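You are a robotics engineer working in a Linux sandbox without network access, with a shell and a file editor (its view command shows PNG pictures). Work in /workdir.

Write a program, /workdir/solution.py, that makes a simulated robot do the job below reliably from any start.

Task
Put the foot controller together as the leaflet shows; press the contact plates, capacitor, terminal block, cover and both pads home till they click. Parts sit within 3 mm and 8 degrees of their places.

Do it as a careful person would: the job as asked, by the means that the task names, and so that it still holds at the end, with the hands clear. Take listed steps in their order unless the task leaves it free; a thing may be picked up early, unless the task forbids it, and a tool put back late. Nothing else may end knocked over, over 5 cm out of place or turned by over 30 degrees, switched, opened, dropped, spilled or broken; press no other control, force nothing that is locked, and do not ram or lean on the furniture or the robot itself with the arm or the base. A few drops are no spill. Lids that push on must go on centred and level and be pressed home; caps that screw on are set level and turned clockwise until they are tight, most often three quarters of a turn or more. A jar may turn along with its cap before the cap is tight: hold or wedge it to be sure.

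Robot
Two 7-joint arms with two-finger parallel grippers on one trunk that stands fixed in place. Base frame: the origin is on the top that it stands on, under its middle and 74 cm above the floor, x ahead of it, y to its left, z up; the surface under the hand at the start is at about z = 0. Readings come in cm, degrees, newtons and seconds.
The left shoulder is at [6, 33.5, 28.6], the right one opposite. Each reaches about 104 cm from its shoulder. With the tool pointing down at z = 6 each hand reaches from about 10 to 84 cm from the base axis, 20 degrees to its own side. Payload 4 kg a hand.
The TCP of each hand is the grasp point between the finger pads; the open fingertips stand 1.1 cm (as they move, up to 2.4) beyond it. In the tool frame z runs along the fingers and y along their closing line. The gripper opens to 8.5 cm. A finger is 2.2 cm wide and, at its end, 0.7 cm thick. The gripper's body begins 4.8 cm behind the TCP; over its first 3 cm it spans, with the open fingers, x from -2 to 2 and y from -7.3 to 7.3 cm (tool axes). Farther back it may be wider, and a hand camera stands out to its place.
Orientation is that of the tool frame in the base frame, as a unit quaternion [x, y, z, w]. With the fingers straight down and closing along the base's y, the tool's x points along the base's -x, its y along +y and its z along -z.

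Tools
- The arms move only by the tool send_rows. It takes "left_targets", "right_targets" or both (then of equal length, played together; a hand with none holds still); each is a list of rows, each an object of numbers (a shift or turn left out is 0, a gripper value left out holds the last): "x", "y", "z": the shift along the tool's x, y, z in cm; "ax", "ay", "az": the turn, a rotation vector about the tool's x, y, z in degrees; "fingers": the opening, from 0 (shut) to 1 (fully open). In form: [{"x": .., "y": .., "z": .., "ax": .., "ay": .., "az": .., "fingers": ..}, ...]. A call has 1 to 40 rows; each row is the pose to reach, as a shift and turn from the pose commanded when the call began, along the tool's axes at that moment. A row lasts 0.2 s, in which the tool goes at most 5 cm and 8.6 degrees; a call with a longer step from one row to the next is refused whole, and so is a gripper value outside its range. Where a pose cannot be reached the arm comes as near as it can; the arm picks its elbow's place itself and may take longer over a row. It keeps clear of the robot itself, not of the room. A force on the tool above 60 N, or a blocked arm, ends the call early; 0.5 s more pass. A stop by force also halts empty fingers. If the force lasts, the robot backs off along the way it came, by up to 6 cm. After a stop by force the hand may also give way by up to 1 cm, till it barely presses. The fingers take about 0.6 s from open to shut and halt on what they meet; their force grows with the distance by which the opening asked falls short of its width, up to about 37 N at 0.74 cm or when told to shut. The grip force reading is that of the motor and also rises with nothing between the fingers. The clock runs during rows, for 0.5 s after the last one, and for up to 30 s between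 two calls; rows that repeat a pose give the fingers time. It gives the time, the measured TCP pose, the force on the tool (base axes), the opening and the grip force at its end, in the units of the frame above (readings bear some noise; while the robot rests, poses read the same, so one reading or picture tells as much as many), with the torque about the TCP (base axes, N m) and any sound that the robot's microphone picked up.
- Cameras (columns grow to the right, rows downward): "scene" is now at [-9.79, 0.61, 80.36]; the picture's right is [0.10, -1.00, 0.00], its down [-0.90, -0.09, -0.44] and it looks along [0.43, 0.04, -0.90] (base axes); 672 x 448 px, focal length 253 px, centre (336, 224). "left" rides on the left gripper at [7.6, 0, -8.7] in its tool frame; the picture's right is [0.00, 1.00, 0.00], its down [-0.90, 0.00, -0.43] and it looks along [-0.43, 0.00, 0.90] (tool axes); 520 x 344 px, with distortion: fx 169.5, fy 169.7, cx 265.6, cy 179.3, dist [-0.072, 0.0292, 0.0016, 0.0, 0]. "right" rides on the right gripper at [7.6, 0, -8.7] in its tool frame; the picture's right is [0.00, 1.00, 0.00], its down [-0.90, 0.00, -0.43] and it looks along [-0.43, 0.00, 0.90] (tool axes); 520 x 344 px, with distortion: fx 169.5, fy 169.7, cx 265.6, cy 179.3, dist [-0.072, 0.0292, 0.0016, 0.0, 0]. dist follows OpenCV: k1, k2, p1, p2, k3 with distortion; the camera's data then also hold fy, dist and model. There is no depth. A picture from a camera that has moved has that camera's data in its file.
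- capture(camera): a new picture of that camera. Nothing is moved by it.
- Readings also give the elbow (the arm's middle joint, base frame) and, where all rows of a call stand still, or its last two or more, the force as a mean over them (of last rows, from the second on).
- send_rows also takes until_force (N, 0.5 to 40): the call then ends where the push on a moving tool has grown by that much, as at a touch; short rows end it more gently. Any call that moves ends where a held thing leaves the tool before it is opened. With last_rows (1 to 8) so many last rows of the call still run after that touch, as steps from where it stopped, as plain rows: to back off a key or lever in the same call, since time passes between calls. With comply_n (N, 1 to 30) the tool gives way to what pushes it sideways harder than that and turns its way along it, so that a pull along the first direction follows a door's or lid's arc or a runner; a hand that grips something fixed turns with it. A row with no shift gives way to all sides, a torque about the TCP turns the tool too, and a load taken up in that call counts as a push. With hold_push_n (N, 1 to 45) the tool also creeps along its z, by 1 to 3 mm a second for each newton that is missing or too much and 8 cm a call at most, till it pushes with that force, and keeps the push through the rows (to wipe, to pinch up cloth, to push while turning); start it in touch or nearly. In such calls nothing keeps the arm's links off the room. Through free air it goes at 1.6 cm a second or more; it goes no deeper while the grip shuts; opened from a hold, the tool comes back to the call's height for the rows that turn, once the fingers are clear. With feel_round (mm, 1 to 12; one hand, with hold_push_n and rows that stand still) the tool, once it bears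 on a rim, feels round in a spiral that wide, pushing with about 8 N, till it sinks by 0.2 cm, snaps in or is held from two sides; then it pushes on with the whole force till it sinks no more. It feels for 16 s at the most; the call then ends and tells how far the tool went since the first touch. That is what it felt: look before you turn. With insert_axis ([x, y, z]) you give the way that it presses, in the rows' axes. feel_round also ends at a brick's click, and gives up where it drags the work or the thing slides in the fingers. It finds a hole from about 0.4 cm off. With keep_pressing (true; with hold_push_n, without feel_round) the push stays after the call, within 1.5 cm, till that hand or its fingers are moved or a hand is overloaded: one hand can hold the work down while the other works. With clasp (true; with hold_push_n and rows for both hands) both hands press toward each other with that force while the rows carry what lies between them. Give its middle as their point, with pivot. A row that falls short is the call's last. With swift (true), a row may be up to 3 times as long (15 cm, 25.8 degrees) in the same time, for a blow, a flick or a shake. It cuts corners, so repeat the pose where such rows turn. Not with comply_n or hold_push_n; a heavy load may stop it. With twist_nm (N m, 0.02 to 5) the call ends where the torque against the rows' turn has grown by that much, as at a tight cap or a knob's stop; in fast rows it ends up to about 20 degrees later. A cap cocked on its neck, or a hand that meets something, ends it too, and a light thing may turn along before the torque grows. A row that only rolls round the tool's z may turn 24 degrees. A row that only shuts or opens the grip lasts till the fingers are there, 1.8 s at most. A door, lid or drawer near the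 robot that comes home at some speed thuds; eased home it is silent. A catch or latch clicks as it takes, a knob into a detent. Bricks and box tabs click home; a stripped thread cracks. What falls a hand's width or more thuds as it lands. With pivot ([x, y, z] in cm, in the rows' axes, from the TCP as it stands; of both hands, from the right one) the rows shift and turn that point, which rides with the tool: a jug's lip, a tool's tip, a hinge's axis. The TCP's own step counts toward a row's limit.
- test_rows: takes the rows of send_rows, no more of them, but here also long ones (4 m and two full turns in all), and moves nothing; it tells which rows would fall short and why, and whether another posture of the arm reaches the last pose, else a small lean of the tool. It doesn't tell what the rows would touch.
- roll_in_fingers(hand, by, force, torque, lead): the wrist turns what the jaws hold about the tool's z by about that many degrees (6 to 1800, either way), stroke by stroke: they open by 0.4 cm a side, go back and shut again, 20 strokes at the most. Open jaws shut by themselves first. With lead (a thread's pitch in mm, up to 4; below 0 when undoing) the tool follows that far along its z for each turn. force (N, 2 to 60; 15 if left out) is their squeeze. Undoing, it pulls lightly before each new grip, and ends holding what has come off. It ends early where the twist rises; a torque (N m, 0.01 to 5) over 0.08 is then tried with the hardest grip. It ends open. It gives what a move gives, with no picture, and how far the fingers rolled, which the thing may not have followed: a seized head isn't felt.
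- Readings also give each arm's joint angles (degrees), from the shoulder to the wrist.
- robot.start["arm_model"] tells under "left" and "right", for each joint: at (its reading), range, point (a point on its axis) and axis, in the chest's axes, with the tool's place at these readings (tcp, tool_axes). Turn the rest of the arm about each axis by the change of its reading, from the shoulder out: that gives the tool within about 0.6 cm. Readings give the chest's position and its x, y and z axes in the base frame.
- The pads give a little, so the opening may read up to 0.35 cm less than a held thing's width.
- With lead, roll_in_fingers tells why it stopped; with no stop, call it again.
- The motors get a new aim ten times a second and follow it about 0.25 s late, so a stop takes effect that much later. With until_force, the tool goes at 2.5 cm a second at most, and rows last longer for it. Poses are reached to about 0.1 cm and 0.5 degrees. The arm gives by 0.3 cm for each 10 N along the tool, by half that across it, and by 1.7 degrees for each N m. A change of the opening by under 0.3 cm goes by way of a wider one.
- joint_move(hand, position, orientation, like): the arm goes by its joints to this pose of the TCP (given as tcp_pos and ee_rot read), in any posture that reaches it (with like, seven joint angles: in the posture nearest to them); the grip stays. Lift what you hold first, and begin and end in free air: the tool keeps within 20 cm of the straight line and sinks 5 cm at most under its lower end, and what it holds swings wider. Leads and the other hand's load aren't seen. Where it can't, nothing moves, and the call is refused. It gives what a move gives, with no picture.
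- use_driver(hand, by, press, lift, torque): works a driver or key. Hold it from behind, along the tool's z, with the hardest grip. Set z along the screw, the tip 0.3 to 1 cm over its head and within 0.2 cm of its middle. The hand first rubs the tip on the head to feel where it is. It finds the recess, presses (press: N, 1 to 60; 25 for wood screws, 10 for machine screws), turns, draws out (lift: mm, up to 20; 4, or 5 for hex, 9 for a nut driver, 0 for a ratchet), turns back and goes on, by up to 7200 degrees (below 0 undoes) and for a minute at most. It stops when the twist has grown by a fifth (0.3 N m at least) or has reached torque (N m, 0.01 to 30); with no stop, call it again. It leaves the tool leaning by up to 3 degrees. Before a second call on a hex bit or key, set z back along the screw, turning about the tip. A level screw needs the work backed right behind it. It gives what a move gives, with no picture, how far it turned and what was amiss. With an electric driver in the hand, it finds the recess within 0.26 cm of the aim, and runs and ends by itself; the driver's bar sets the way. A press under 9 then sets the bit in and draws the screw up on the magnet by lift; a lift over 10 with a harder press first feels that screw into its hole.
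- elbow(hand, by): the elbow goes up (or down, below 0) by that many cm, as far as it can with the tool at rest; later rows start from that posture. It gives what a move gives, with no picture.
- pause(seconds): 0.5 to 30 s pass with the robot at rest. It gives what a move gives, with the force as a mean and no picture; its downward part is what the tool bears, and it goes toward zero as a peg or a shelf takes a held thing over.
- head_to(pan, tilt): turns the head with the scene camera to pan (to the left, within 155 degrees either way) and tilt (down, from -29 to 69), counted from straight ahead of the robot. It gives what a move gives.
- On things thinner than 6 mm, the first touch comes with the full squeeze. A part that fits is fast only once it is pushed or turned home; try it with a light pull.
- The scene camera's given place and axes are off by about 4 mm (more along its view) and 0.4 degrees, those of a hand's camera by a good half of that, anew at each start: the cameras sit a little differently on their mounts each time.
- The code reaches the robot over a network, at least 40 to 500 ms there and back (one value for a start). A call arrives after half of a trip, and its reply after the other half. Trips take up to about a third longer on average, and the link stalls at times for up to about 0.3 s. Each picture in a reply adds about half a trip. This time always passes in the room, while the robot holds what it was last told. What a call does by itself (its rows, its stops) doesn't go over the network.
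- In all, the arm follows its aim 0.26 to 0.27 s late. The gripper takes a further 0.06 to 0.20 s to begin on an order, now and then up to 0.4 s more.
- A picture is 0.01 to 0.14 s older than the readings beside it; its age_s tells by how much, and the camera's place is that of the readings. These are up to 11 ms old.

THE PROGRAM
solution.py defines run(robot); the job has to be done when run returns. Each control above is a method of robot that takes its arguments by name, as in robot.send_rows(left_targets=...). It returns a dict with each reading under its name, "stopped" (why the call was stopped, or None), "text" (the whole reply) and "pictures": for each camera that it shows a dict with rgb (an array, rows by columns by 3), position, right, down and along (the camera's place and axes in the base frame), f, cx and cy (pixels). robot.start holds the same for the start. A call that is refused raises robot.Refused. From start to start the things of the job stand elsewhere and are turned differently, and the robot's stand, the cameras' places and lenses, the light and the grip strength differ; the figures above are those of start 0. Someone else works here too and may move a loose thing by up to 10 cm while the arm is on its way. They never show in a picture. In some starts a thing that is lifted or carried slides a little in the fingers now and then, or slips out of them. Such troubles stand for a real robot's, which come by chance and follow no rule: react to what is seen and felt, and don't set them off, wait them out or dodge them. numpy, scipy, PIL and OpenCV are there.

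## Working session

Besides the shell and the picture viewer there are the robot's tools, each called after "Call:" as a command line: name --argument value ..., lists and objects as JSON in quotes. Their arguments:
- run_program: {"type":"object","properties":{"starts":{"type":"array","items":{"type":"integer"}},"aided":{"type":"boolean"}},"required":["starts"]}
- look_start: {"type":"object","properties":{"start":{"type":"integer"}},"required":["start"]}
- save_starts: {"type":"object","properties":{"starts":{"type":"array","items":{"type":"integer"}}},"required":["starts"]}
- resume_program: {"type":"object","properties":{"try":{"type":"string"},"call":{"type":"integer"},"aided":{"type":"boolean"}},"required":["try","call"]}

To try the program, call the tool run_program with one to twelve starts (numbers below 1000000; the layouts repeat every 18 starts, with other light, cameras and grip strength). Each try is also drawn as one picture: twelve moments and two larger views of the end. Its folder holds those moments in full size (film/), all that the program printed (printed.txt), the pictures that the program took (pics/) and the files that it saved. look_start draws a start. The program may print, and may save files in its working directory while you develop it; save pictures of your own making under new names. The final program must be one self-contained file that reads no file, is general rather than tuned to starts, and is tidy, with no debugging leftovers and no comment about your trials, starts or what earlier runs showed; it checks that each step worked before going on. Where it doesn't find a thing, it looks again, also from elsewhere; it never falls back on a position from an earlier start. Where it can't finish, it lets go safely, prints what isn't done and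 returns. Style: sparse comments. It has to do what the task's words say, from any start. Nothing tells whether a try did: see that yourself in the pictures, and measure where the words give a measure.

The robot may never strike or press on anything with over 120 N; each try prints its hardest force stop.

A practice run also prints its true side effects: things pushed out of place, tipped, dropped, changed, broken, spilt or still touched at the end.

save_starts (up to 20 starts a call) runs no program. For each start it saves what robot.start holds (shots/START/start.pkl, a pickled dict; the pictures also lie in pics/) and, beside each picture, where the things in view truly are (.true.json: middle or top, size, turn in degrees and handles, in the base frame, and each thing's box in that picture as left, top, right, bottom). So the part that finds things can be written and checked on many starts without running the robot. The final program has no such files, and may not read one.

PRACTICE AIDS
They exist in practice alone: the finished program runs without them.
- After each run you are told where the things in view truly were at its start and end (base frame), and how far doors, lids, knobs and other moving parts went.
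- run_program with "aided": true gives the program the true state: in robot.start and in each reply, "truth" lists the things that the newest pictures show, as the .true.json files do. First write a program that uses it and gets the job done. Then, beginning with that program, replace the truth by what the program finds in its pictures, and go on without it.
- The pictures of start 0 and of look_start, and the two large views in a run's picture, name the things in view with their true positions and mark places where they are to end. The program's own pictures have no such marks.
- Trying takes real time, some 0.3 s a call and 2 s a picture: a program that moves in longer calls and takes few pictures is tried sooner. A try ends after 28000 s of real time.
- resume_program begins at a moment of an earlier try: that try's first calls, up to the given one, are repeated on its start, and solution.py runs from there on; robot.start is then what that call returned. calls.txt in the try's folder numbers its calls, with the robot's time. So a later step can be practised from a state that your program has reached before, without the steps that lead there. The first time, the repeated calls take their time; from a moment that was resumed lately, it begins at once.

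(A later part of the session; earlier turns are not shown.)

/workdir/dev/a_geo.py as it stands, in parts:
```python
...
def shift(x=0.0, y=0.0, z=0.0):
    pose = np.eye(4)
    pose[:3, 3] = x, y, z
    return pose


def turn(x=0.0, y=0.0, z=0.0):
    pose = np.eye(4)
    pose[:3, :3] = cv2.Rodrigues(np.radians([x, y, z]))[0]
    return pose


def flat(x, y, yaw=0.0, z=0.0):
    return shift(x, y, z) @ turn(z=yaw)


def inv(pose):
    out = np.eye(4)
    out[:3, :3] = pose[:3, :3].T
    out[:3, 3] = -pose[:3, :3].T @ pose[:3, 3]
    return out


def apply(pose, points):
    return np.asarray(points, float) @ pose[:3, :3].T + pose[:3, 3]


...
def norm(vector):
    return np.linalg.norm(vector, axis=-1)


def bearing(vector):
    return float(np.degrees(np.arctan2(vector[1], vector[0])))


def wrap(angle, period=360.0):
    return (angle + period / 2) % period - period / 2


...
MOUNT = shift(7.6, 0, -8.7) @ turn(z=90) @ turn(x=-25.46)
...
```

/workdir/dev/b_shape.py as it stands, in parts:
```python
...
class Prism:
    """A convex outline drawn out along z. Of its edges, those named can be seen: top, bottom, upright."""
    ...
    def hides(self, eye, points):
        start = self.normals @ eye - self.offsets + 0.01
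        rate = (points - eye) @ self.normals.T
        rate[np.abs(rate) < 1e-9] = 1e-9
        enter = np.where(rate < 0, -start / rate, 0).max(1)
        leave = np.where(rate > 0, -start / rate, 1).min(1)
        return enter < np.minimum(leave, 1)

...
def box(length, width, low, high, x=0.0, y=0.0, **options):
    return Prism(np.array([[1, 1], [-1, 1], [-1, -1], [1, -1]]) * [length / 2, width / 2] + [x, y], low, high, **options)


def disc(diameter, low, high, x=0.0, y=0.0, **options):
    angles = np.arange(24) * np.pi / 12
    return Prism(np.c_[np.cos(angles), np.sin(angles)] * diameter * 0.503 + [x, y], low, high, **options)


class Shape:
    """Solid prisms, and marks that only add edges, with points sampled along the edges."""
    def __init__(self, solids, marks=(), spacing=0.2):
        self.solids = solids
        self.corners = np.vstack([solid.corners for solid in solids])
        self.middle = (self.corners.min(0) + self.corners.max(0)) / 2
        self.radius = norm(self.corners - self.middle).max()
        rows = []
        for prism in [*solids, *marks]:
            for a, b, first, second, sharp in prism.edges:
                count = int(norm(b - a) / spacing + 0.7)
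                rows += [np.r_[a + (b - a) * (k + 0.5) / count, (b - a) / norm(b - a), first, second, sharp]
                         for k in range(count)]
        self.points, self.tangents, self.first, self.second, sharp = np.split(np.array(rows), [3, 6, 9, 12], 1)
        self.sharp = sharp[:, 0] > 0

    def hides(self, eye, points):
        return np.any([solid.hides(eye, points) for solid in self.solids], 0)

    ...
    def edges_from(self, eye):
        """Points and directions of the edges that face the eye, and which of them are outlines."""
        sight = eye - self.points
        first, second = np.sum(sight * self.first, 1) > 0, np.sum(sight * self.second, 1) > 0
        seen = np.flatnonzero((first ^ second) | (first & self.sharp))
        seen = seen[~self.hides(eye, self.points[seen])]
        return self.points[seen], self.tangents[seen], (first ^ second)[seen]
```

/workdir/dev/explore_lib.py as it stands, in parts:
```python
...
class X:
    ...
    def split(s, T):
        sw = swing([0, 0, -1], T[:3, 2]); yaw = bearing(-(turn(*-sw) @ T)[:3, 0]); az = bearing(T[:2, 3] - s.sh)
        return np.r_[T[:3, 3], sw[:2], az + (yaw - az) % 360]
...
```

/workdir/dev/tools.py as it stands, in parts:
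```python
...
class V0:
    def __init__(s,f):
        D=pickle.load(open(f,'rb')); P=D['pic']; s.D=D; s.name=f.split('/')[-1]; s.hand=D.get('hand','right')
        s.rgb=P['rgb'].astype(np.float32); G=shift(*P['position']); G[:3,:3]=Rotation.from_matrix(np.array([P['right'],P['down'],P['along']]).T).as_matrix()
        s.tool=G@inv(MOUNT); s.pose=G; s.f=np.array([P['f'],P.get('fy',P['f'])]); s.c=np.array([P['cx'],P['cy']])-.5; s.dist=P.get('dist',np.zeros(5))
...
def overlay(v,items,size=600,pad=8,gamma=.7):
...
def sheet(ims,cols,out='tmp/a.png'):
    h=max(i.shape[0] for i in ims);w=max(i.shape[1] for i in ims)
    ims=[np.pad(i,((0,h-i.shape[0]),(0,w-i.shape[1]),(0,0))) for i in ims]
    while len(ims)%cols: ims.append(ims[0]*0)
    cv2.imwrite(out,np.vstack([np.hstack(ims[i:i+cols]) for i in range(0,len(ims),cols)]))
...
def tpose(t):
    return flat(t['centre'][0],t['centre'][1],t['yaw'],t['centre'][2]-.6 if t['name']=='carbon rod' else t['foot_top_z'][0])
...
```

View /workdir/tmp/a.png

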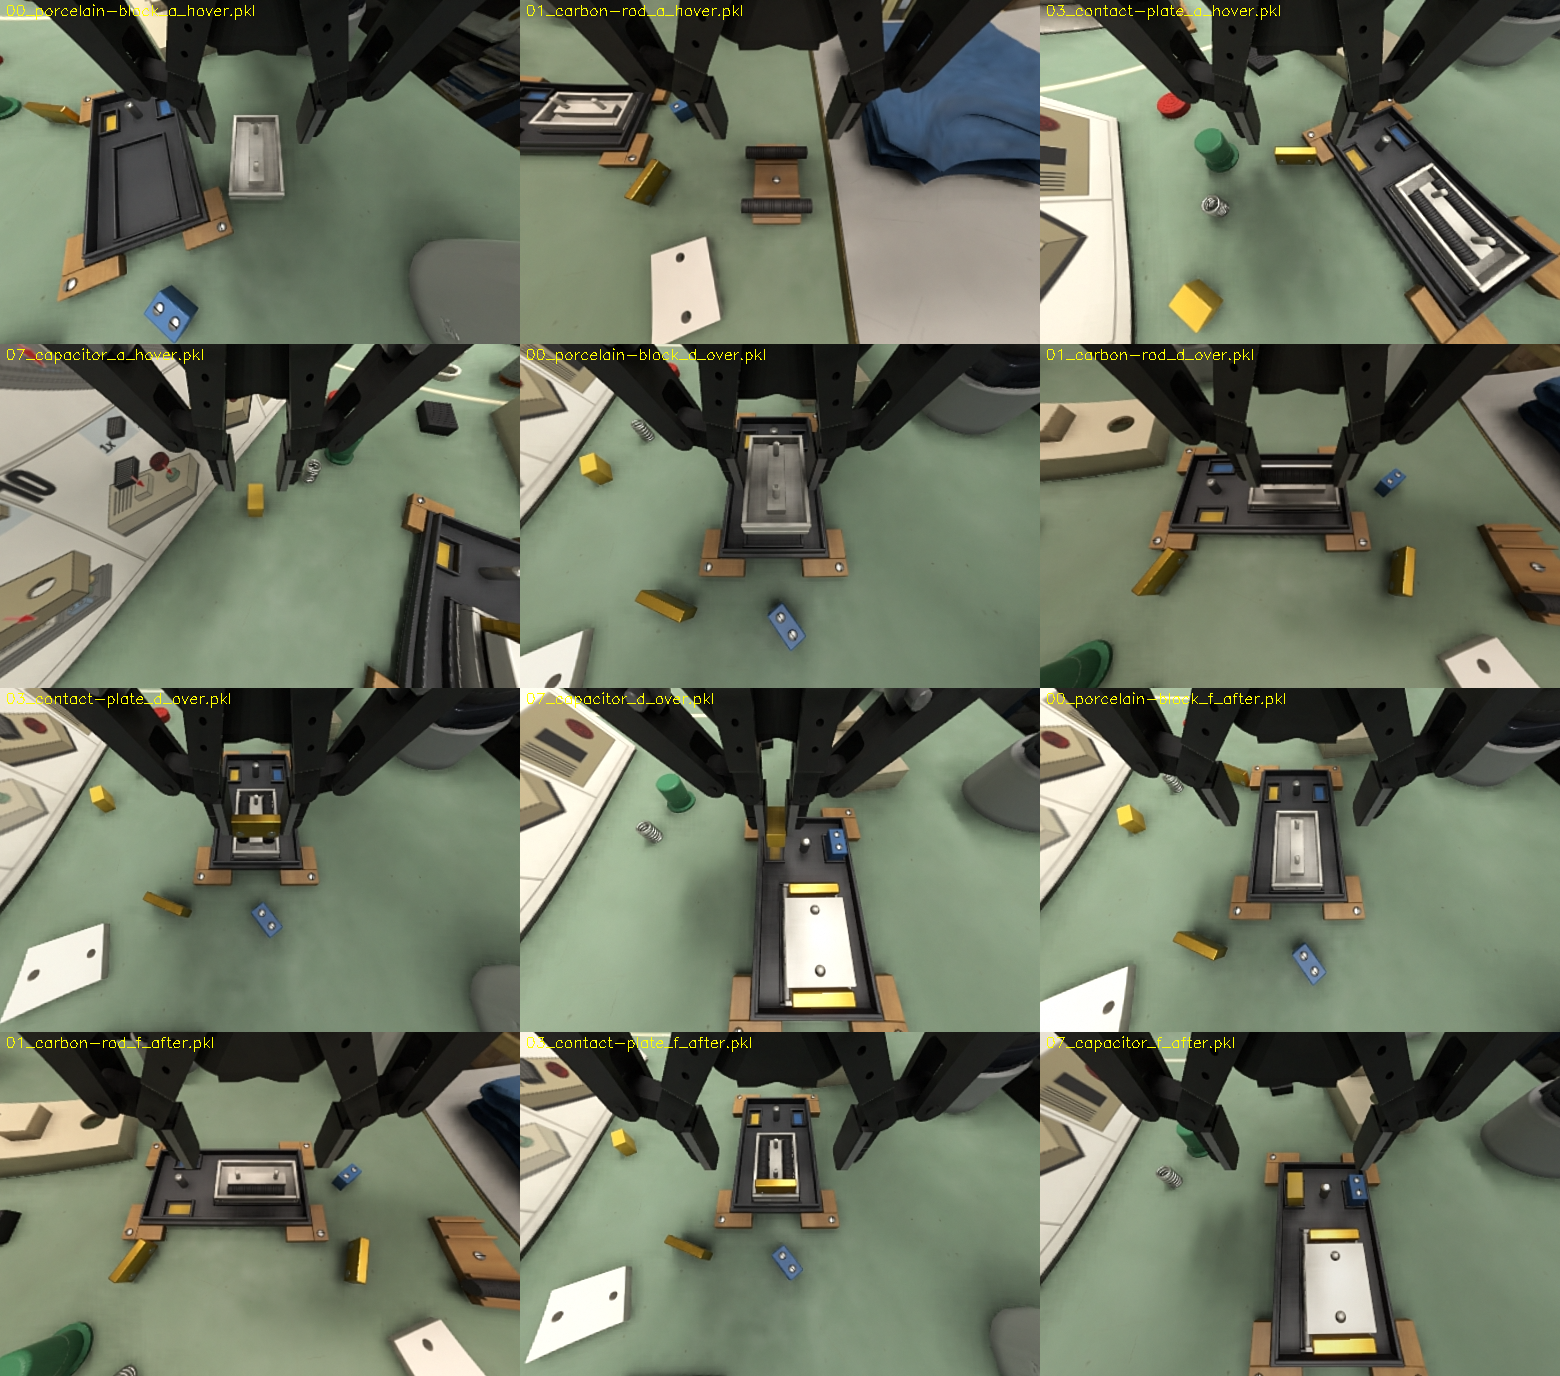

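```bash
cd /workdir
cat > dev/c_parts.py <<'EOF'


def walls(length, width, thickness, low, high, x=0.0, y=0.0, **options):
    return ([box(thickness, width, low, high, x + s * (length - thickness) / 2, y, **options) for s in (-1, 1)]
            + [box(length, thickness, low, high, x, y + s * (width - thickness) / 2, **options) for s in (-1, 1)])


# ---------------------------------------------------------------- the kit

class Kind:
    """A sort of thing. It looks the same after a turn by period (0: round). Grips give its width along each
    closing direction; at its seat only those in fits have room, with the fingertips at height tip on it."""

    def __init__(self, name, shape, colours, period=180, grips=None, fits=None, tip=0.15, clicks=False,
                 tumbles=(), heights=(0.0,)):
        self.name, self.shape, self.colours, self.period = name, shape, colours.split(), period
        self.grips, self.fits, self.tip, self.clicks = grips, fits or grips, tip, clicks
        self.stands = [shift(z=height) for height in heights]
        self.tumbles = [self.resting(turn(*tumble)) for tumble in tumbles]

    def resting(self, pose):
        return shift(z=-apply(pose, self.shape.corners)[:, 2].min()) @ pose

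    def twins(self, pose):
        return [pose @ turn(z=angle) for angle in range(0, 360, self.period or 15)]

    def middle(self, pose):
        return apply(pose, self.shape.middle)


SIGNS = list(itertools.product((-1, 1), repeat=2))
POST, POCKET, SOCKET, BOSS = 4.8, -3.2, 2.9, -1.5

BASE = Kind('base', Shape(
    [box(17, 9.2, 0, 0.7), *walls(16.45, 8.65, 0.25, 0.7, 1.5, edges='t'), disc(0.9, 0.7, 2.5, POST),
     *walls(9, 5.1, 0.2, 0.7, 1.1, POCKET, edges='t'),
     *[wall for y in (-SOCKET, SOCKET) for wall in walls(3.2, 2, 0.2, 0.7, 1.1, POST, y, edges='t')],
     *[box(1.41, 3.64, 0, 0.8, a * 9.255, b * 4.25) for a, b in SIGNS],
     *[box(3.93, 1.42, 0, 0.78, a * 7.995, b * 5.36) for a, b in SIGNS]],
    [box(2.2, 1, 0.7, 0.71, POST, y, edges='t') for y in (-SOCKET, SOCKET)], 0.3), 'black wood')
LEAFLET = Kind('leaflet', Shape(
    [Prism(np.array([[-9.7, 0], [9.7, 0], [0, 26.5]]), -21, 21, frame=turn(z=90) @ turn(x=90))], spacing=1.0), 'paper')
BLOCK = Kind('porcelain block', Shape(
    [box(8.35, 4.5, 0, 0.6, edges='b'), *walls(8.35, 4.5, 0.27, 0.6, 1.4, edges='tu'), box(5.8, 1.2, 0.6, 1.4),
     *[disc(0.5, 1.4, 2.55, x) for x in (-1.9, 1.9)]]), 'white', grips={90: 4.5}, tip=0.55)
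ROD = Kind('carbon rod', Shape([disc(1.2, -2.8, 2.8, frame=shift(z=0.6) @ turn(y=90))]), 'black',
           grips={0: 5.6, 90: 1.2}, fits=[0], tip=0.5, heights=(0.8, 0.0))
CONTACT = Kind('contact plate', Shape([box(0.74, 3.78, 0, 2.18)]), 'brass', grips={90: 3.8, 0: 0.8}, fits=[90],
               tip=1.05, clicks=True, tumbles=[(0, 90)])
PLATE = Kind('porcelain plate', Shape([box(5.6, 4.4, 0, 0.8)], [disc(0.66, 0, 0.8, x, edges='t') for x in (-1.9, 1.9)]),
             'white', grips={90: 4.4, 0: 5.6}, fits=[90])
TERMINAL = Kind('terminal block', Shape([box(2.57, 1.37, 0, 1.77)]), 'blue', grips={0: 2.6, 90: 1.4}, tip=1.0,
                clicks=True, tumbles=[(90, 0), (0, 90)])
CAPACITOR = Kind('capacitor', Shape([box(2.57, 1.37, 0, 1.97)]), 'yellow', grips={0: 2.6, 90: 1.4}, tip=1.05,
                 clicks=True, tumbles=[(90, 0), (0, 90)])
SPRING = Kind('spring', Shape([disc(1.5, 0, 2.15)]), 'steel', period=0, grips={0: 1.6}, tip=0.7, tumbles=[(90, 0)])
PLUNGER = Kind('plunger', Shape([disc(3.38, 0, 0.35), disc(2.56, 0.35, 3.32)]), 'green', period=0, grips={0: 2.6},
               tip=1.5, tumbles=[(98, 0)])
COVER = Kind('cover', Shape([box(17, 9.17, 0, 2.73), box(2.55, 4.35, 2.73, 3.96, BOSS)],
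                            [disc(2.83, 0, 2.73, POST, edges='t')]),
             'cream', period=360, grips={0: 2.6, 90: 4.4}, tip=2.95, clicks=True)
HEEL = Kind('heel pad', Shape([box(3.28, 5.06, 0, 1.17)]), 'black', grips={90: 5.1, 0: 3.3}, clicks=True)
TOE = Kind('toe pad', Shape([disc(3.48, 0, 1.1)]), 'red', period=0, grips={0: 3.5}, clicks=True)

# The leaflet's steps: each part with its seat in the base's frame.
STEPS = [(BLOCK, (POCKET, 0, 0.7)),
         (ROD, (POCKET, 1.29, 1.3)), (ROD, (POCKET, -1.29, 1.3)),
         (CONTACT, (POCKET - 3.4, 0, 1.3)), (CONTACT, (POCKET + 3.4, 0, 1.3)),
         (PLATE, (POCKET, 0, 2.5)),
         (TERMINAL, (POST, -SOCKET, 0.7)), (CAPACITOR, (POST, SOCKET, 0.7)),
         (SPRING, (POST, 0, 0.7)),
         (PLUNGER, (POST, 0, 1.5)),
         (COVER, (0, 0, 1.1)),
         (HEEL, (BOSS, 0, 4.3)), (TOE, (POST, 0, 4.1))]


# ---------------------------------------------------------------- the gripper

def tip_reach(opening):
    """How far the fingertips stand beyond the TCP."""
    return float(np.interp(opening, [0, 1.5, 3, 4.5, 6, 8.5], [2.40, 2.43, 2.36, 2.17, 1.87, 1.09]))


def finger_solids(opening):
    tip, half = tip_reach(opening), opening / 2
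    return [solid for s in (-1, 1) for solid in (
        box(2.3, 0.9, tip - 3.8, tip + 0.05, y=s * (half + 0.4)),
        box(1.8, 1.2, tip - 4.5, tip - 1.6, y=s * (half + 1.0)),
        box(3.0, 3.2, tip - 7.0, tip - 3.6, y=s * (half + 1.6)))]
EOF
cat > dev/d_vision.py <<'EOF'


# ---------------------------------------------------------------- pictures

MAT_TINT = np.array([-0.145, -0.115], np.float32)
# Ranges of hue, chroma and lightness, after each picture is balanced on the bench mat.
COLOURS = {
    'mat': ((-162, -120), (0.125, 0.26), (-1.0, 0.7)),
    'black': ((-180, 180), (0, 0.16), (-9, -0.45)),
    'white': ((-180, 180), (0, 0.075), (-0.6, 9)),
    'paper': ((-180, 180), (0, 0.115), (-0.4, 9)),
    'steel': ((-180, 180), (0, 0.115), (-1.2, 9)),
    'cream': ((-105, -35), (0.045, 0.26), (-0.9, 9)),
    'wood': ((-66, -30), (0.17, 0.8), (-1.2, 9)),
    'yellow': ((-100, -66), (0.3, 9), (-9, 9)),
    'brass': ((-112, -66), (0.14, 9), (-9, 9)),
    'red': ((-30, 30), (0.35, 9), (-9, 9)),
    'green': ((-175, -135), (0.26, 9), (-9, 9)),
    'blue': ((105, 165), (0.17, 9), (-9, 9)),
}


def sample(image, pixels, method=cv2.INTER_LINEAR):
    grid = pixels.astype(np.float32).reshape(len(pixels), -1, 2)
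    return cv2.remap(image, grid, None, method).reshape(pixels.shape[:-1] + image.shape[2:])


def grown(mask, pixels):
    return cv2.dilate(mask.astype(np.uint8), cv2.getStructuringElement(cv2.MORPH_ELLIPSE, (2 * pixels + 1,) * 2)) > 0


class View:
    """A picture with its camera. A hand camera's pose follows its arm's calibrated mount."""

    def __init__(self, picture, arm=None):
        self.arm, self.rgb = arm, np.asarray(picture['rgb'], np.float32)
        self.size = self.rgb.shape[:2]
        self.focal = np.array([picture['f'], picture.get('fy', picture['f'])])
        self.centre = np.array([picture['cx'], picture['cy']]) - 0.5
        self.distortion = np.array(picture.get('dist', np.zeros(5)), float)
        self.blind = np.ones(self.size, bool)
        self.blind[3:-3, 3:-3] = False
        if arm:
            self.holder = arm.pose
            self.blind[int(self.centre[1] + 0.36 * self.focal[1]):] = True
            self.blind |= grown(self.silhouette(finger_solids(arm.opening), self.holder), 2)
        else:
            self.holder = shift(*picture['position'])
            self.holder[:3, :3] = np.transpose([picture[axis] for axis in ('right', 'down', 'along')])
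        self.read_colours()

    @property
    def pose(self):
        return self.holder @ self.arm.mount if self.arm else self.holder

    def read_colours(self):
        level = np.log(cv2.GaussianBlur(self.rgb, (0, 0), 0.8) + 8)
        tint, light = level[..., ::2] - level[..., 1:2], level[..., 1]
        mat = (np.abs(tint.mean(2) + 0.21) < 0.12) & (tint.max(2) < -0.04) & ~self.blind
        mat = mat if mat.sum() > 500 else ~self.blind
        tint = tint - np.median(tint[mat], 0) + MAT_TINT
        self.tone = np.degrees(np.arctan2(tint[..., 1], tint[..., 0])), norm(tint), light - np.median(light[mat])
        self.rgb *= 140 / np.median(self.rgb[mat][:, 1] + 1)
        self.mat = self.coloured('mat')
        soft = np.log(cv2.GaussianBlur(self.rgb, (0, 0), 0.7) + 40)
        dx, dy = (cv2.Sobel(soft, cv2.CV_32F, *order, scale=1 / 8) for order in ((1, 0), (0, 1)))
        xx, yy, xy = (dx * dx).sum(2), (dy * dy).sum(2), (dx * dy).sum(2)
        self.grain = np.dstack([xx - yy, 2 * xy]) / (xx + yy + 0.04 ** 2)[..., None]

    def coloured(self, *names):
        return np.any([np.all([(low <= value) & (value <= high) for value, (low, high) in zip(self.tone, COLOURS[name])], 0)
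                       for name in names], 0) & ~self.blind

    def lens(self, points):
        """Pixels of points given in the camera's frame."""
        x, y = np.moveaxis(points[..., :2] / np.maximum(points[..., 2:], 0.1), -1, 0).clip(-4, 4)
        k1, k2, p1, p2, k3 = self.distortion
        r = np.minimum(x * x + y * y, 4)
        radial = 1 + r * (k1 + r * (k2 + r * k3))
        return np.stack([x * radial + 2 * p1 * x * y + p2 * (r + 2 * x * x),
                         y * radial + 2 * p2 * x * y + p1 * (r + 2 * y * y)], -1) * self.focal + self.centre

    def project(self, points):
        return self.lens(apply(inv(self.pose), points))

    def point_at(self, pixel, height):
        ideal = cv2.undistortPoints(((pixel - self.centre) / self.focal).reshape(1, 1, 2), np.eye(3), self.distortion)
        eye, ray = self.pose[:3, 3], self.pose[:3, :3] @ np.r_[ideal.ravel(), 1]
        return eye + ray * (height - eye[2]) / min(ray[2], -0.05)

    def sees(self, pixels):
        return sample((~self.blind).astype(np.uint8), pixels, cv2.INTER_NEAREST) > 0

    def silhouette(self, solids, pose, origin=(0, 0), size=None):
        mask, relative = np.zeros(size or self.size, np.uint8), inv(self.pose) @ pose
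        for solid in solids:
            pixels = (self.lens(apply(relative, solid.corners)) - origin) * 8
            cv2.fillConvexPoly(mask, cv2.convexHull(pixels.round().astype(np.int32)), 1, cv2.LINE_8, 3)
        return mask > 0

    def edges(self, shape, pose, others=()):
        """The shape's visible edge points, with their pixels and their normals in the picture."""
        eye = self.pose[:3, 3]
        points, tangents, outline = shape.edges_from(apply(inv(pose), eye))
        seen = np.ones(len(points), bool)
        for other, place in others:
            seen &= ~other.hides(apply(inv(place), eye), apply(inv(place) @ pose, points))
        pixels, ahead = self.project(apply(pose, [points[seen], (points + 0.05 * tangents)[seen]]))
        along = (ahead - pixels) / (norm(ahead - pixels)[:, None] + 1e-9)
        return points[seen], pixels, along[:, ::-1] * [-1, 1], outline[seen]

    def edge_offsets(self, pixels, normals, reach):
        """How far along each normal the picture has its edge, and whether it has one."""
        steps = np.arange(-reach - 1, reach + 1.01, 0.5)
        lines = pixels[:, None] + normals[:, None] * steps[:, None]
        profile = sum(sample(self.rgb, lines + normals[:, None, ::-1] * [k, -k], cv2.INTER_CUBIC) for k in (-1, 0, 1)) / 3
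        slope = norm(profile[:, 2:] - profile[:, :-2])
        before, here, after = slope[:, :-2], slope[:, 1:-1], slope[:, 2:]
        merit = here * (here >= before) * (here > after) * np.exp(-0.5 * (steps[2:-2] / (0.6 * reach)) ** 2)
        best = np.arange(len(pixels)), merit.argmax(1)
        between = 0.25 * (before - after)[best] / np.minimum((before - 2 * here + after)[best], -1e-6)
        offsets = steps[2:-2][best[1]] + between.clip(-0.5, 0.5)
        return offsets, (merit[best] > 6) & self.sees(pixels) & self.sees(pixels + normals * offsets[:, None])

    def evidence(self, kind, others=()):
        """Per pixel: what speaks for the thing being there, for it ending there, and the direction of edges."""
        own = self.coloured(*kind.colours).astype(np.float32)
        layers = np.dstack([own - self.mat, -own, self.grain])
        layers[self.blind] = 0
        for shape, pose in others:
            layers[self.silhouette(shape.solids, pose), :2] = 0
        return layers

    def match(self, kind, pose, evidence, reach=0):
        """Slides the thing's image over the picture by up to reach pixels; gives the best score and its pose."""
        _, pixels, normals, outline = self.edges(kind.shape, pose)
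        origin = np.floor(pixels.min(0)).astype(int) - 7
        width, height = np.ceil(pixels.max(0)).astype(int) + 8 - origin
        inside = self.silhouette(kind.shape.solids, pose, origin, (height, width))
        ring = grown(inside, 6) & ~grown(inside, 2)
        stencil = np.zeros((height, width, 4), np.float32)
        stencil[..., 0], stencil[..., 1] = 0.5 * inside / inside.sum(), 0.25 * ring / ring.sum()
        (nx, ny), weights = normals.T, np.where(outline, 1, 0.5)
        columns, rows = (pixels - origin).round().astype(int).T
        for layer, direction in ((2, nx * nx - ny * ny), (3, 2 * nx * ny)):
            np.add.at(stencil[..., layer], (rows, columns), 0.5 * direction * weights / weights.sum())
        window = cv2.warpAffine(evidence, np.c_[np.eye(2), reach - origin], (width + 2 * reach, height + 2 * reach),
                                flags=cv2.INTER_NEAREST)
        _, score, _, spot = cv2.minMaxLoc(cv2.matchTemplate(window, stencil, cv2.TM_CCORR))
        if reach:
            middle = kind.middle(pose)
            pose = shift(*self.point_at(self.project(middle) + spot - reach, middle[2]) - middle) @ pose
        return score, pose

    def blobs(self, kind, evidence, centre, radius, count):
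        """Places within radius of centre where a patch has about the thing's colour and size."""
        shape = kind.shape
        cell = max(0.25, shape.radius / 12)
        ticks = np.arange(-radius - 2 * shape.radius, radius + 2 * shape.radius, cell)
        grid = np.dstack(np.meshgrid(ticks + centre[0], ticks + centre[1], min(shape.middle[2], 8)))
        plan = sample(-evidence[..., 1], self.project(grid))
        span = int(1.3 * shape.radius / cell) + 4
        distance = norm(np.dstack(np.mgrid[-span:span + 1, -span:span + 1])) * cell
        core = distance < np.sqrt(np.prod(np.ptp(shape.corners[:, :2], axis=0)) / np.pi)
        ring = (distance > 1.3 * shape.radius) & (distance <= span * cell)
        response = cv2.filter2D(plan, -1, core / core.sum() - ring / ring.sum())
        response[norm(grid[..., :2] - centre[:2]) > radius] = 0
        places = []
        while len(places) < count and response.max() > 0.15:
            places.append(grid[np.unravel_index(response.argmax(), response.shape)])
            response[norm(grid - places[-1]) < 1.2 * shape.radius] = 0
        return places


def align(shape, views, placed, spread, reaches, others=()):
    """Fits the parameters of placed(parameters, view), a pose, so that the shape's edges meet the pictures'."""
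    spread = np.array(spread, float)
    values, probes = np.zeros(len(spread)), np.diag(spread * 0.01)
    for reach in reaches:
        slopes, errors = [np.zeros((0, len(spread)))], [np.zeros(0)]
        for view in views:
            points, pixels, normals, _ = view.edges(shape, placed(values, view), others)
            if len(points):
                offsets, found = view.edge_offsets(pixels, normals, reach)
                moved = view.project(np.array([apply(placed(values + probe, view), points) for probe in probes]))
                slopes.append(100 * np.sum((moved - pixels) * normals, 2).T[found])
                errors.append(offsets[found])
        slopes, errors, step = np.vstack(slopes), np.concatenate(errors), np.zeros(len(spread))
        for scale in np.geomspace(reach / 2, 0.4, 6):
            weighted = slopes.T / (1 + ((errors - slopes @ step) / scale) ** 2)
            step = np.linalg.solve(weighted @ slopes + np.eye(len(spread)), weighted @ errors - values / spread)
        values = values + step * spread
    return values


ON_BENCH = (0.5, 0.5, 1e-6, 1e-6, 1e-6, 10)
ANYHOW = (0.5, 0.5, 0.5, 8, 8, 8)
IN_FINGERS = (0.4, 0.03, 0.4, 1e-6, 8, 1e-6)


def refine(kind, pose, views, spread=ON_BENCH, axes=np.eye(4), reaches=(4, 3, 2, 1.5, 1.5), others=()):
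    """The pose fitted to the pictures; spread tells how freely it shifts along and turns about the axes."""
    pivot = axes.copy()
    pivot[:3, 3] = kind.middle(pose)
    local = inv(pivot) @ pose

    def placed(values, _=None):
        return pivot @ shift(*values[:3]) @ turn(*values[3:]) @ local

    return placed(align(kind.shape, views, placed, spread, reaches, others))


def support(kind, pose, view, others=()):
    """How well the picture's edges bear out those of the thing's that are in sight, up to 1."""
    _, pixels, normals, outline = view.edges(kind.shape, pose, others)
    if len(pixels) < 8:
        return 0.0
    (nx, ny), weights = normals.T, np.where(outline, 1, 0.5) * view.sees(pixels)
    agreement = np.sum(sample(view.grain, pixels) * np.c_[nx * nx - ny * ny, 2 * nx * ny], 1)
    return float(agreement @ weights / max(weights.sum(), 8))


def seek(view, kind, centre, radius, rests=None, others=(), count=4):
    """Scores and poses of what looks like the thing within radius of centre, the best first."""
    evidence, found = view.evidence(kind, others), []
    for place in view.blobs(kind, evidence, centre, radius, count):
        reach = int(0.6 * kind.shape.radius * view.focal[0] / norm(place - view.pose[:3, 3])) + 4
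        for rest in rests or kind.stands:
            middle = kind.middle(rest)
            x, y, _ = view.point_at(view.project(place), middle[2])
            sweep = (kind.period or 1) if rest[2, 2] > 0.9 else 360
            poses = [flat(x, y, yaw) @ shift(*-middle[:2]) @ rest for yaw in range(0, sweep, 10)]
            _, pose = max((view.match(kind, pose, evidence, reach) for pose in poses), key=first)
            pose = refine(kind, view.match(kind, pose, evidence, 4)[1], [view])
            found.append(view.match(kind, pose, evidence))
    return sorted(found, key=first, reverse=True)
EOF
python3 - <<'EOF'
s=open('/workdir/dev/a_geo.py').read()
s=s.replace('''def bearing(''','''def first(pair):
    return pair[0]


def bearing(''')
open('/workdir/dev/a_geo.py','w').write(s)
s=open('/workdir/dev/b_shape.py').read()
s=s.replace('first, second','left, right').replace('self.first','self.left').replace('self.second','self.right').replace('first ^ second','left ^ right').replace('first & self','left & self')
open('/workdir/dev/b_shape.py','w').write(s)
EOF
cat > dev/off.py <<'EOF'
# offline helpers: exec(open('dev/off.py').read())
for f in ['a_geo','b_shape','c_parts','d_vision','tools']: exec(open(f'/workdir/dev/{f}.py').read())
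import types,time,json
KINDS={'porcelain block':BLOCK,'carbon rod':ROD,'contact plate':CONTACT,'porcelain plate':PLATE,'terminal block':TERMINAL,'capacitor':CAPACITOR,'return spring':SPRING,'plunger':PLUNGER,'controller cover':COVER,'heel pad':HEEL,'toe pad':TOE}
def load(f,mount=None):
    D=pickle.load(open(f,'rb')); h=D.get('hand','right'); arm=None
    if h!='scene':
        L=D['last']; T=shift(*L[h+'_tcp_pos']); T[:3,:3]=Rotation.from_quat(L[h+'_ee_rot']).as_matrix()
        arm=types.SimpleNamespace(pose=T,opening=L[h+'_opening'],mount=D.get('mount',MOUNT) if mount is None else mount,hand=h)
    v=View(D['pic'],arm); v.D=D; v.name='/'.join(f.split('/')[-2:])[4:-4]; v.hand=h
    return v
def ov(v,items,size=300,pad=10):
    return overlay(v,[(k.shape,T) for k,T in items],size,pad)
EOF
cat > tmp/t4.py <<'EOF'
exec(open('dev/off.py').read())
m=pickle.load(open('tmp/m0.pkl','rb'))['right']
ims=[]
for f in ['00_porcelain-block_a_hover','00_porcelain-block_f_after','07_capacitor_c_lift','05_porcelain-plate_c_lift']:
    v=load(f'runs/009_start0/{f}.pkl',m); im=(255*(v.rgb.clip(0,255)/255)**.6).astype(np.uint8)[...,::-1].copy()
    im[v.blind&grown(~v.blind,1)]=(0,0,255); ims.append(cv2.resize(im[100:300,60:460],None,fx=2,fy=2))
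sheet(ims,2)
EOF
python3 tmp/t4.py
```

```text
(no output)
```

View /workdir/tmp/a.png

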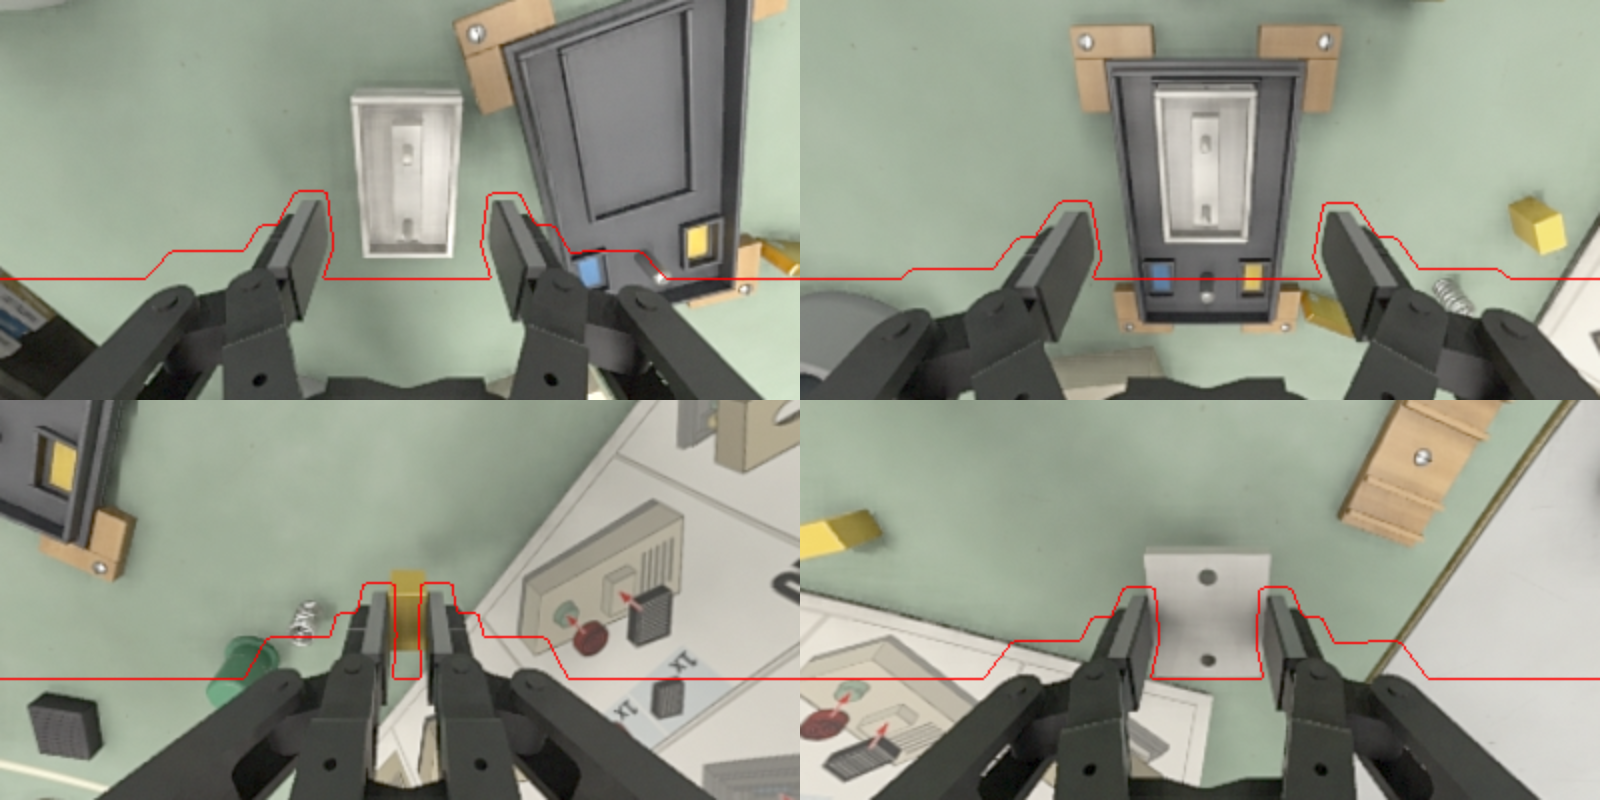

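```bash
cd /workdir && python3 - <<'EOF'
s=open('/workdir/dev/c_parts.py').read()
i=s.index('    return [solid for s in (-1, 1) for solid in (')
s=s[:i]+'''    return [solid for s in (-1, 1) for solid in (box(2.2, 0.9, tip - 3.8, tip, y=s * (half + 0.45)),
                                                 box(2.2, 1.8, tip - 6.5, tip - 3.8, y=s * (half + 0.9)))]
'''
open('/workdir/dev/c_parts.py','w').write(s)
EOF
sed -i 's/0.36 \* self.focal/0.34 * self.focal/' dev/d_vision.py
cat > tmp/t5.py <<'EOF'
exec(open('dev/off.py').read())
import collections
res=collections.defaultdict(list); ims=[]
for d in sorted(glob.glob('runs/008_start*')):
    for f in sorted(glob.glob(d+'/close*.pkl')):
        name=f.split('_')[-1][:-4].replace('-',' '); k=KINDS[name]; t0=time.time(); v=load(f); t1=time.time()
        c=v.point_at(np.array([265,170.]),1)
        ts=[t for t in v.D['truth'] if t['name']==name]
        if not ts: continue
        t=min(ts,key=lambda t:norm(c-t['centre']))
        if norm(c-t['centre'])>4: continue
        r=seek(v,k,c,12); t2=time.time()
        good=[(s,p) for s,p in r if norm(p[:2,3]-t['centre'][:2])<1]
        bad=[(s,p) for s,p in r if min(norm(p[:2,3]-q['centre'][:2]) for q in ts)>1.5]
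        s,p=good[0] if good else (0,tpose(t))
        e=norm(p[:2,3]-t['centre'][:2]); ey=abs(wrap(bearing(p[:3,0])-t['yaw'],k.period)) if k.period else 0
        res[name].append((s,e,ey,bad[0][0] if bad else 0,t2-t1,t1-t0))
        if s<.6 or e>.4 or ey>2.5: v.name+=f' {s:.2f}'; ims.append(ov(v,[(k,p)]))
        if bad and bad[0][0]>.5: v.name=f'BAD {name} {bad[0][0]:.2f}'; ims.append(ov(v,[(k,bad[0][1])]))
for n,r in res.items():
    r=np.array(r); print(n,len(r),'score',np.sort(r[:,0])[[0,1,len(r)//2]],'err',r[:,1:3].max(0),'false',np.sort(r[:,3])[-2:],'t',r[:,4:].mean(0))
print(len(ims)); sheet(ims[:20],5)
EOF
python3 tmp/t5.py
```

```text
return spring 7 score [0.552 0.583 0.688] err [0.512 0.   ] false [0.515 0.583] t [0.044 0.036]
contact plate 18 score [0.799 0.842 0.873] err [0.388 1.143] false [0.479 0.53 ] t [0.215 0.035]
terminal block 7 score [0.772 0.778 0.799] err [0.411 1.55 ] false [0.273 0.442] t [0.104 0.036]
plunger 8 score [0.716 0.745 0.785] err [0.428 0.   ] false [0. 0.] t [0.02  0.035]
porcelain block 6 score [0.752 0.816 0.841] err [0.286 0.92 ] false [0.307 0.389] t [0.362 0.034]
carbon rod 16 score [0.793 0.8   0.829] err [0.474 0.736] false [0.603 0.608] t [0.544 0.034]
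capacitor 8 score [0.833 0.835 0.865] err [0.409 2.107] false [0.361 0.362] t [0.154 0.035]
controller cover 9 score [0.67  0.743 0.797] err [0.543 0.649] false [0.519 0.543] t [0.564 0.035]
heel pad 9 score [0.838 0.865 0.903] err [0.418 0.786] false [0.505 0.539] t [0.196 0.035]
toe pad 9 score [0.895 0.896 0.921] err [0.378 0.   ] false [0.    0.312] t [0.019 0.035]
porcelain plate 6 score [0.773 0.845 0.945] err [0.326 0.66 ] false [0.425 0.526] t [0.227 0.034]
24
```

View /workdir/tmp/a.png

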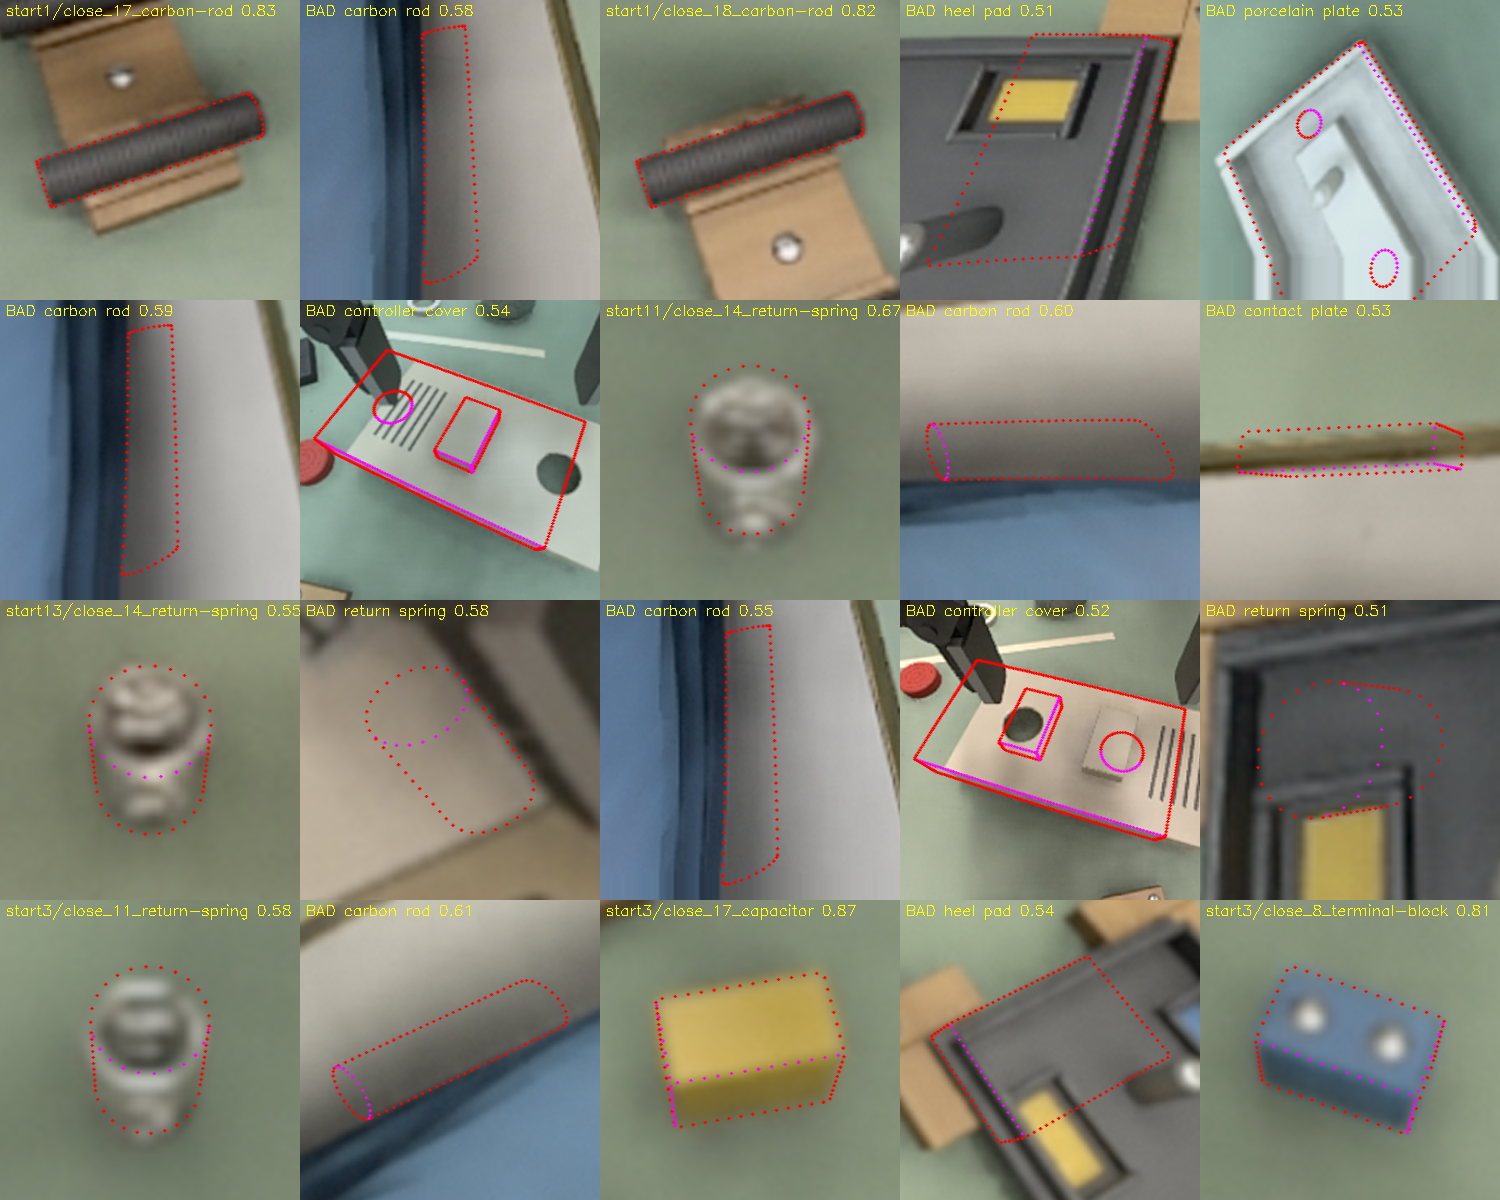

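```bash
cd /workdir && python3 - <<'EOF'
s=open('/workdir/dev/d_vision.py').read()
s=s.replace("layers = np.dstack([own - self.mat, -own, self.grain])","layers = np.dstack([own - self.mat, self.mat * np.float32(0.5) - own, self.grain])")
s=s.replace("plan = sample(-evidence[..., 1], self.project(grid))","plan = sample(evidence[..., 0].clip(0), self.project(grid))")
open('/workdir/dev/d_vision.py','w').write(s)
EOF
cat > tmp/t6.py <<'EOF'
exec(open('dev/off.py').read())
ims=[]
for n in range(18):
    S=pickle.load(open(f'shots/{n}/start.pkl','rb')); v=View(S['pictures']['scene']); v.name=str(n)
    th=json.load(open(f'shots/{n}/pics/000_scene.true.json'))['things']
    t0=time.time(); r=seek(v,BASE,np.array([35,0]),75,count=6); t1=time.time()
    B=r[0][1]; 
    L=seek(v,LEAFLET,B[:3,3],45,count=2); lt=[t for t in th if 'controller leaflet' in t['name']][0]
    print(n,[round(s,2) for s,p in r[:3]],B[:2,3],round(bearing(B[:3,0]),1),'leaf',[round(s,2) for s,p in L],L[0][1][:2,3]-lt['centre'][:2],round(wrap(bearing(L[0][1][:3,0])-lt['yaw'],180),1),lt['size'],round(t1-t0,1),round(time.time()-t1,1), S['left_tcp_pos'],S['right_tcp_pos'])
    if n in(0,3,4,8,11,14): ims.append(ov(v,[(BASE,B),(LEAFLET,L[0][1])],450))
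sheet(ims,3)
EOF
python3 tmp/t6.py
```

```text
0 [0.75, 0.41, 0.38] [26.95  11.409] 90.0 leaf [0.52, 0.37] [-4.017 39.329] 89.2 [42.0, 19.3, 26.5] 1.7 0.3 [43.56, 49.74, 26.88] [37.53, 3.13, 31.76]
1 [0.78, 0.43, 0.38] [26.77  11.538] 90.2 leaf [0.51, 0.4] [ 1.953 -0.081] 4.2 [42.0, 19.3, 26.5] 1.7 0.4 [47.71, 51.75, 31.46] [37.62, 0.37, 27.34]
2 [0.8, 0.41, 0.4] [26.247 12.306] 89.8 leaf [0.48, 0.32] [-16.561  52.64 ] 9.6 [42.0, 19.3, 26.5] 1.7 0.4 [43.89, 39.6, 30.41] [37.58, 1.74, 30.08]Traceback (most recent call last):
  File "/workdir/tmp/t6.py", line 8, in <module>
    L=seek(v,LEAFLET,B[:3,3],45,count=2); lt=[t for t in th if 'controller leaflet' in t['name']][0]
                                             ~~~~~~~~~~~~~~~~~~~~~~~~~~~~~~~~~~~~~~~~~~~~~~~~~~~~^^^
IndexError: list index out of range
```

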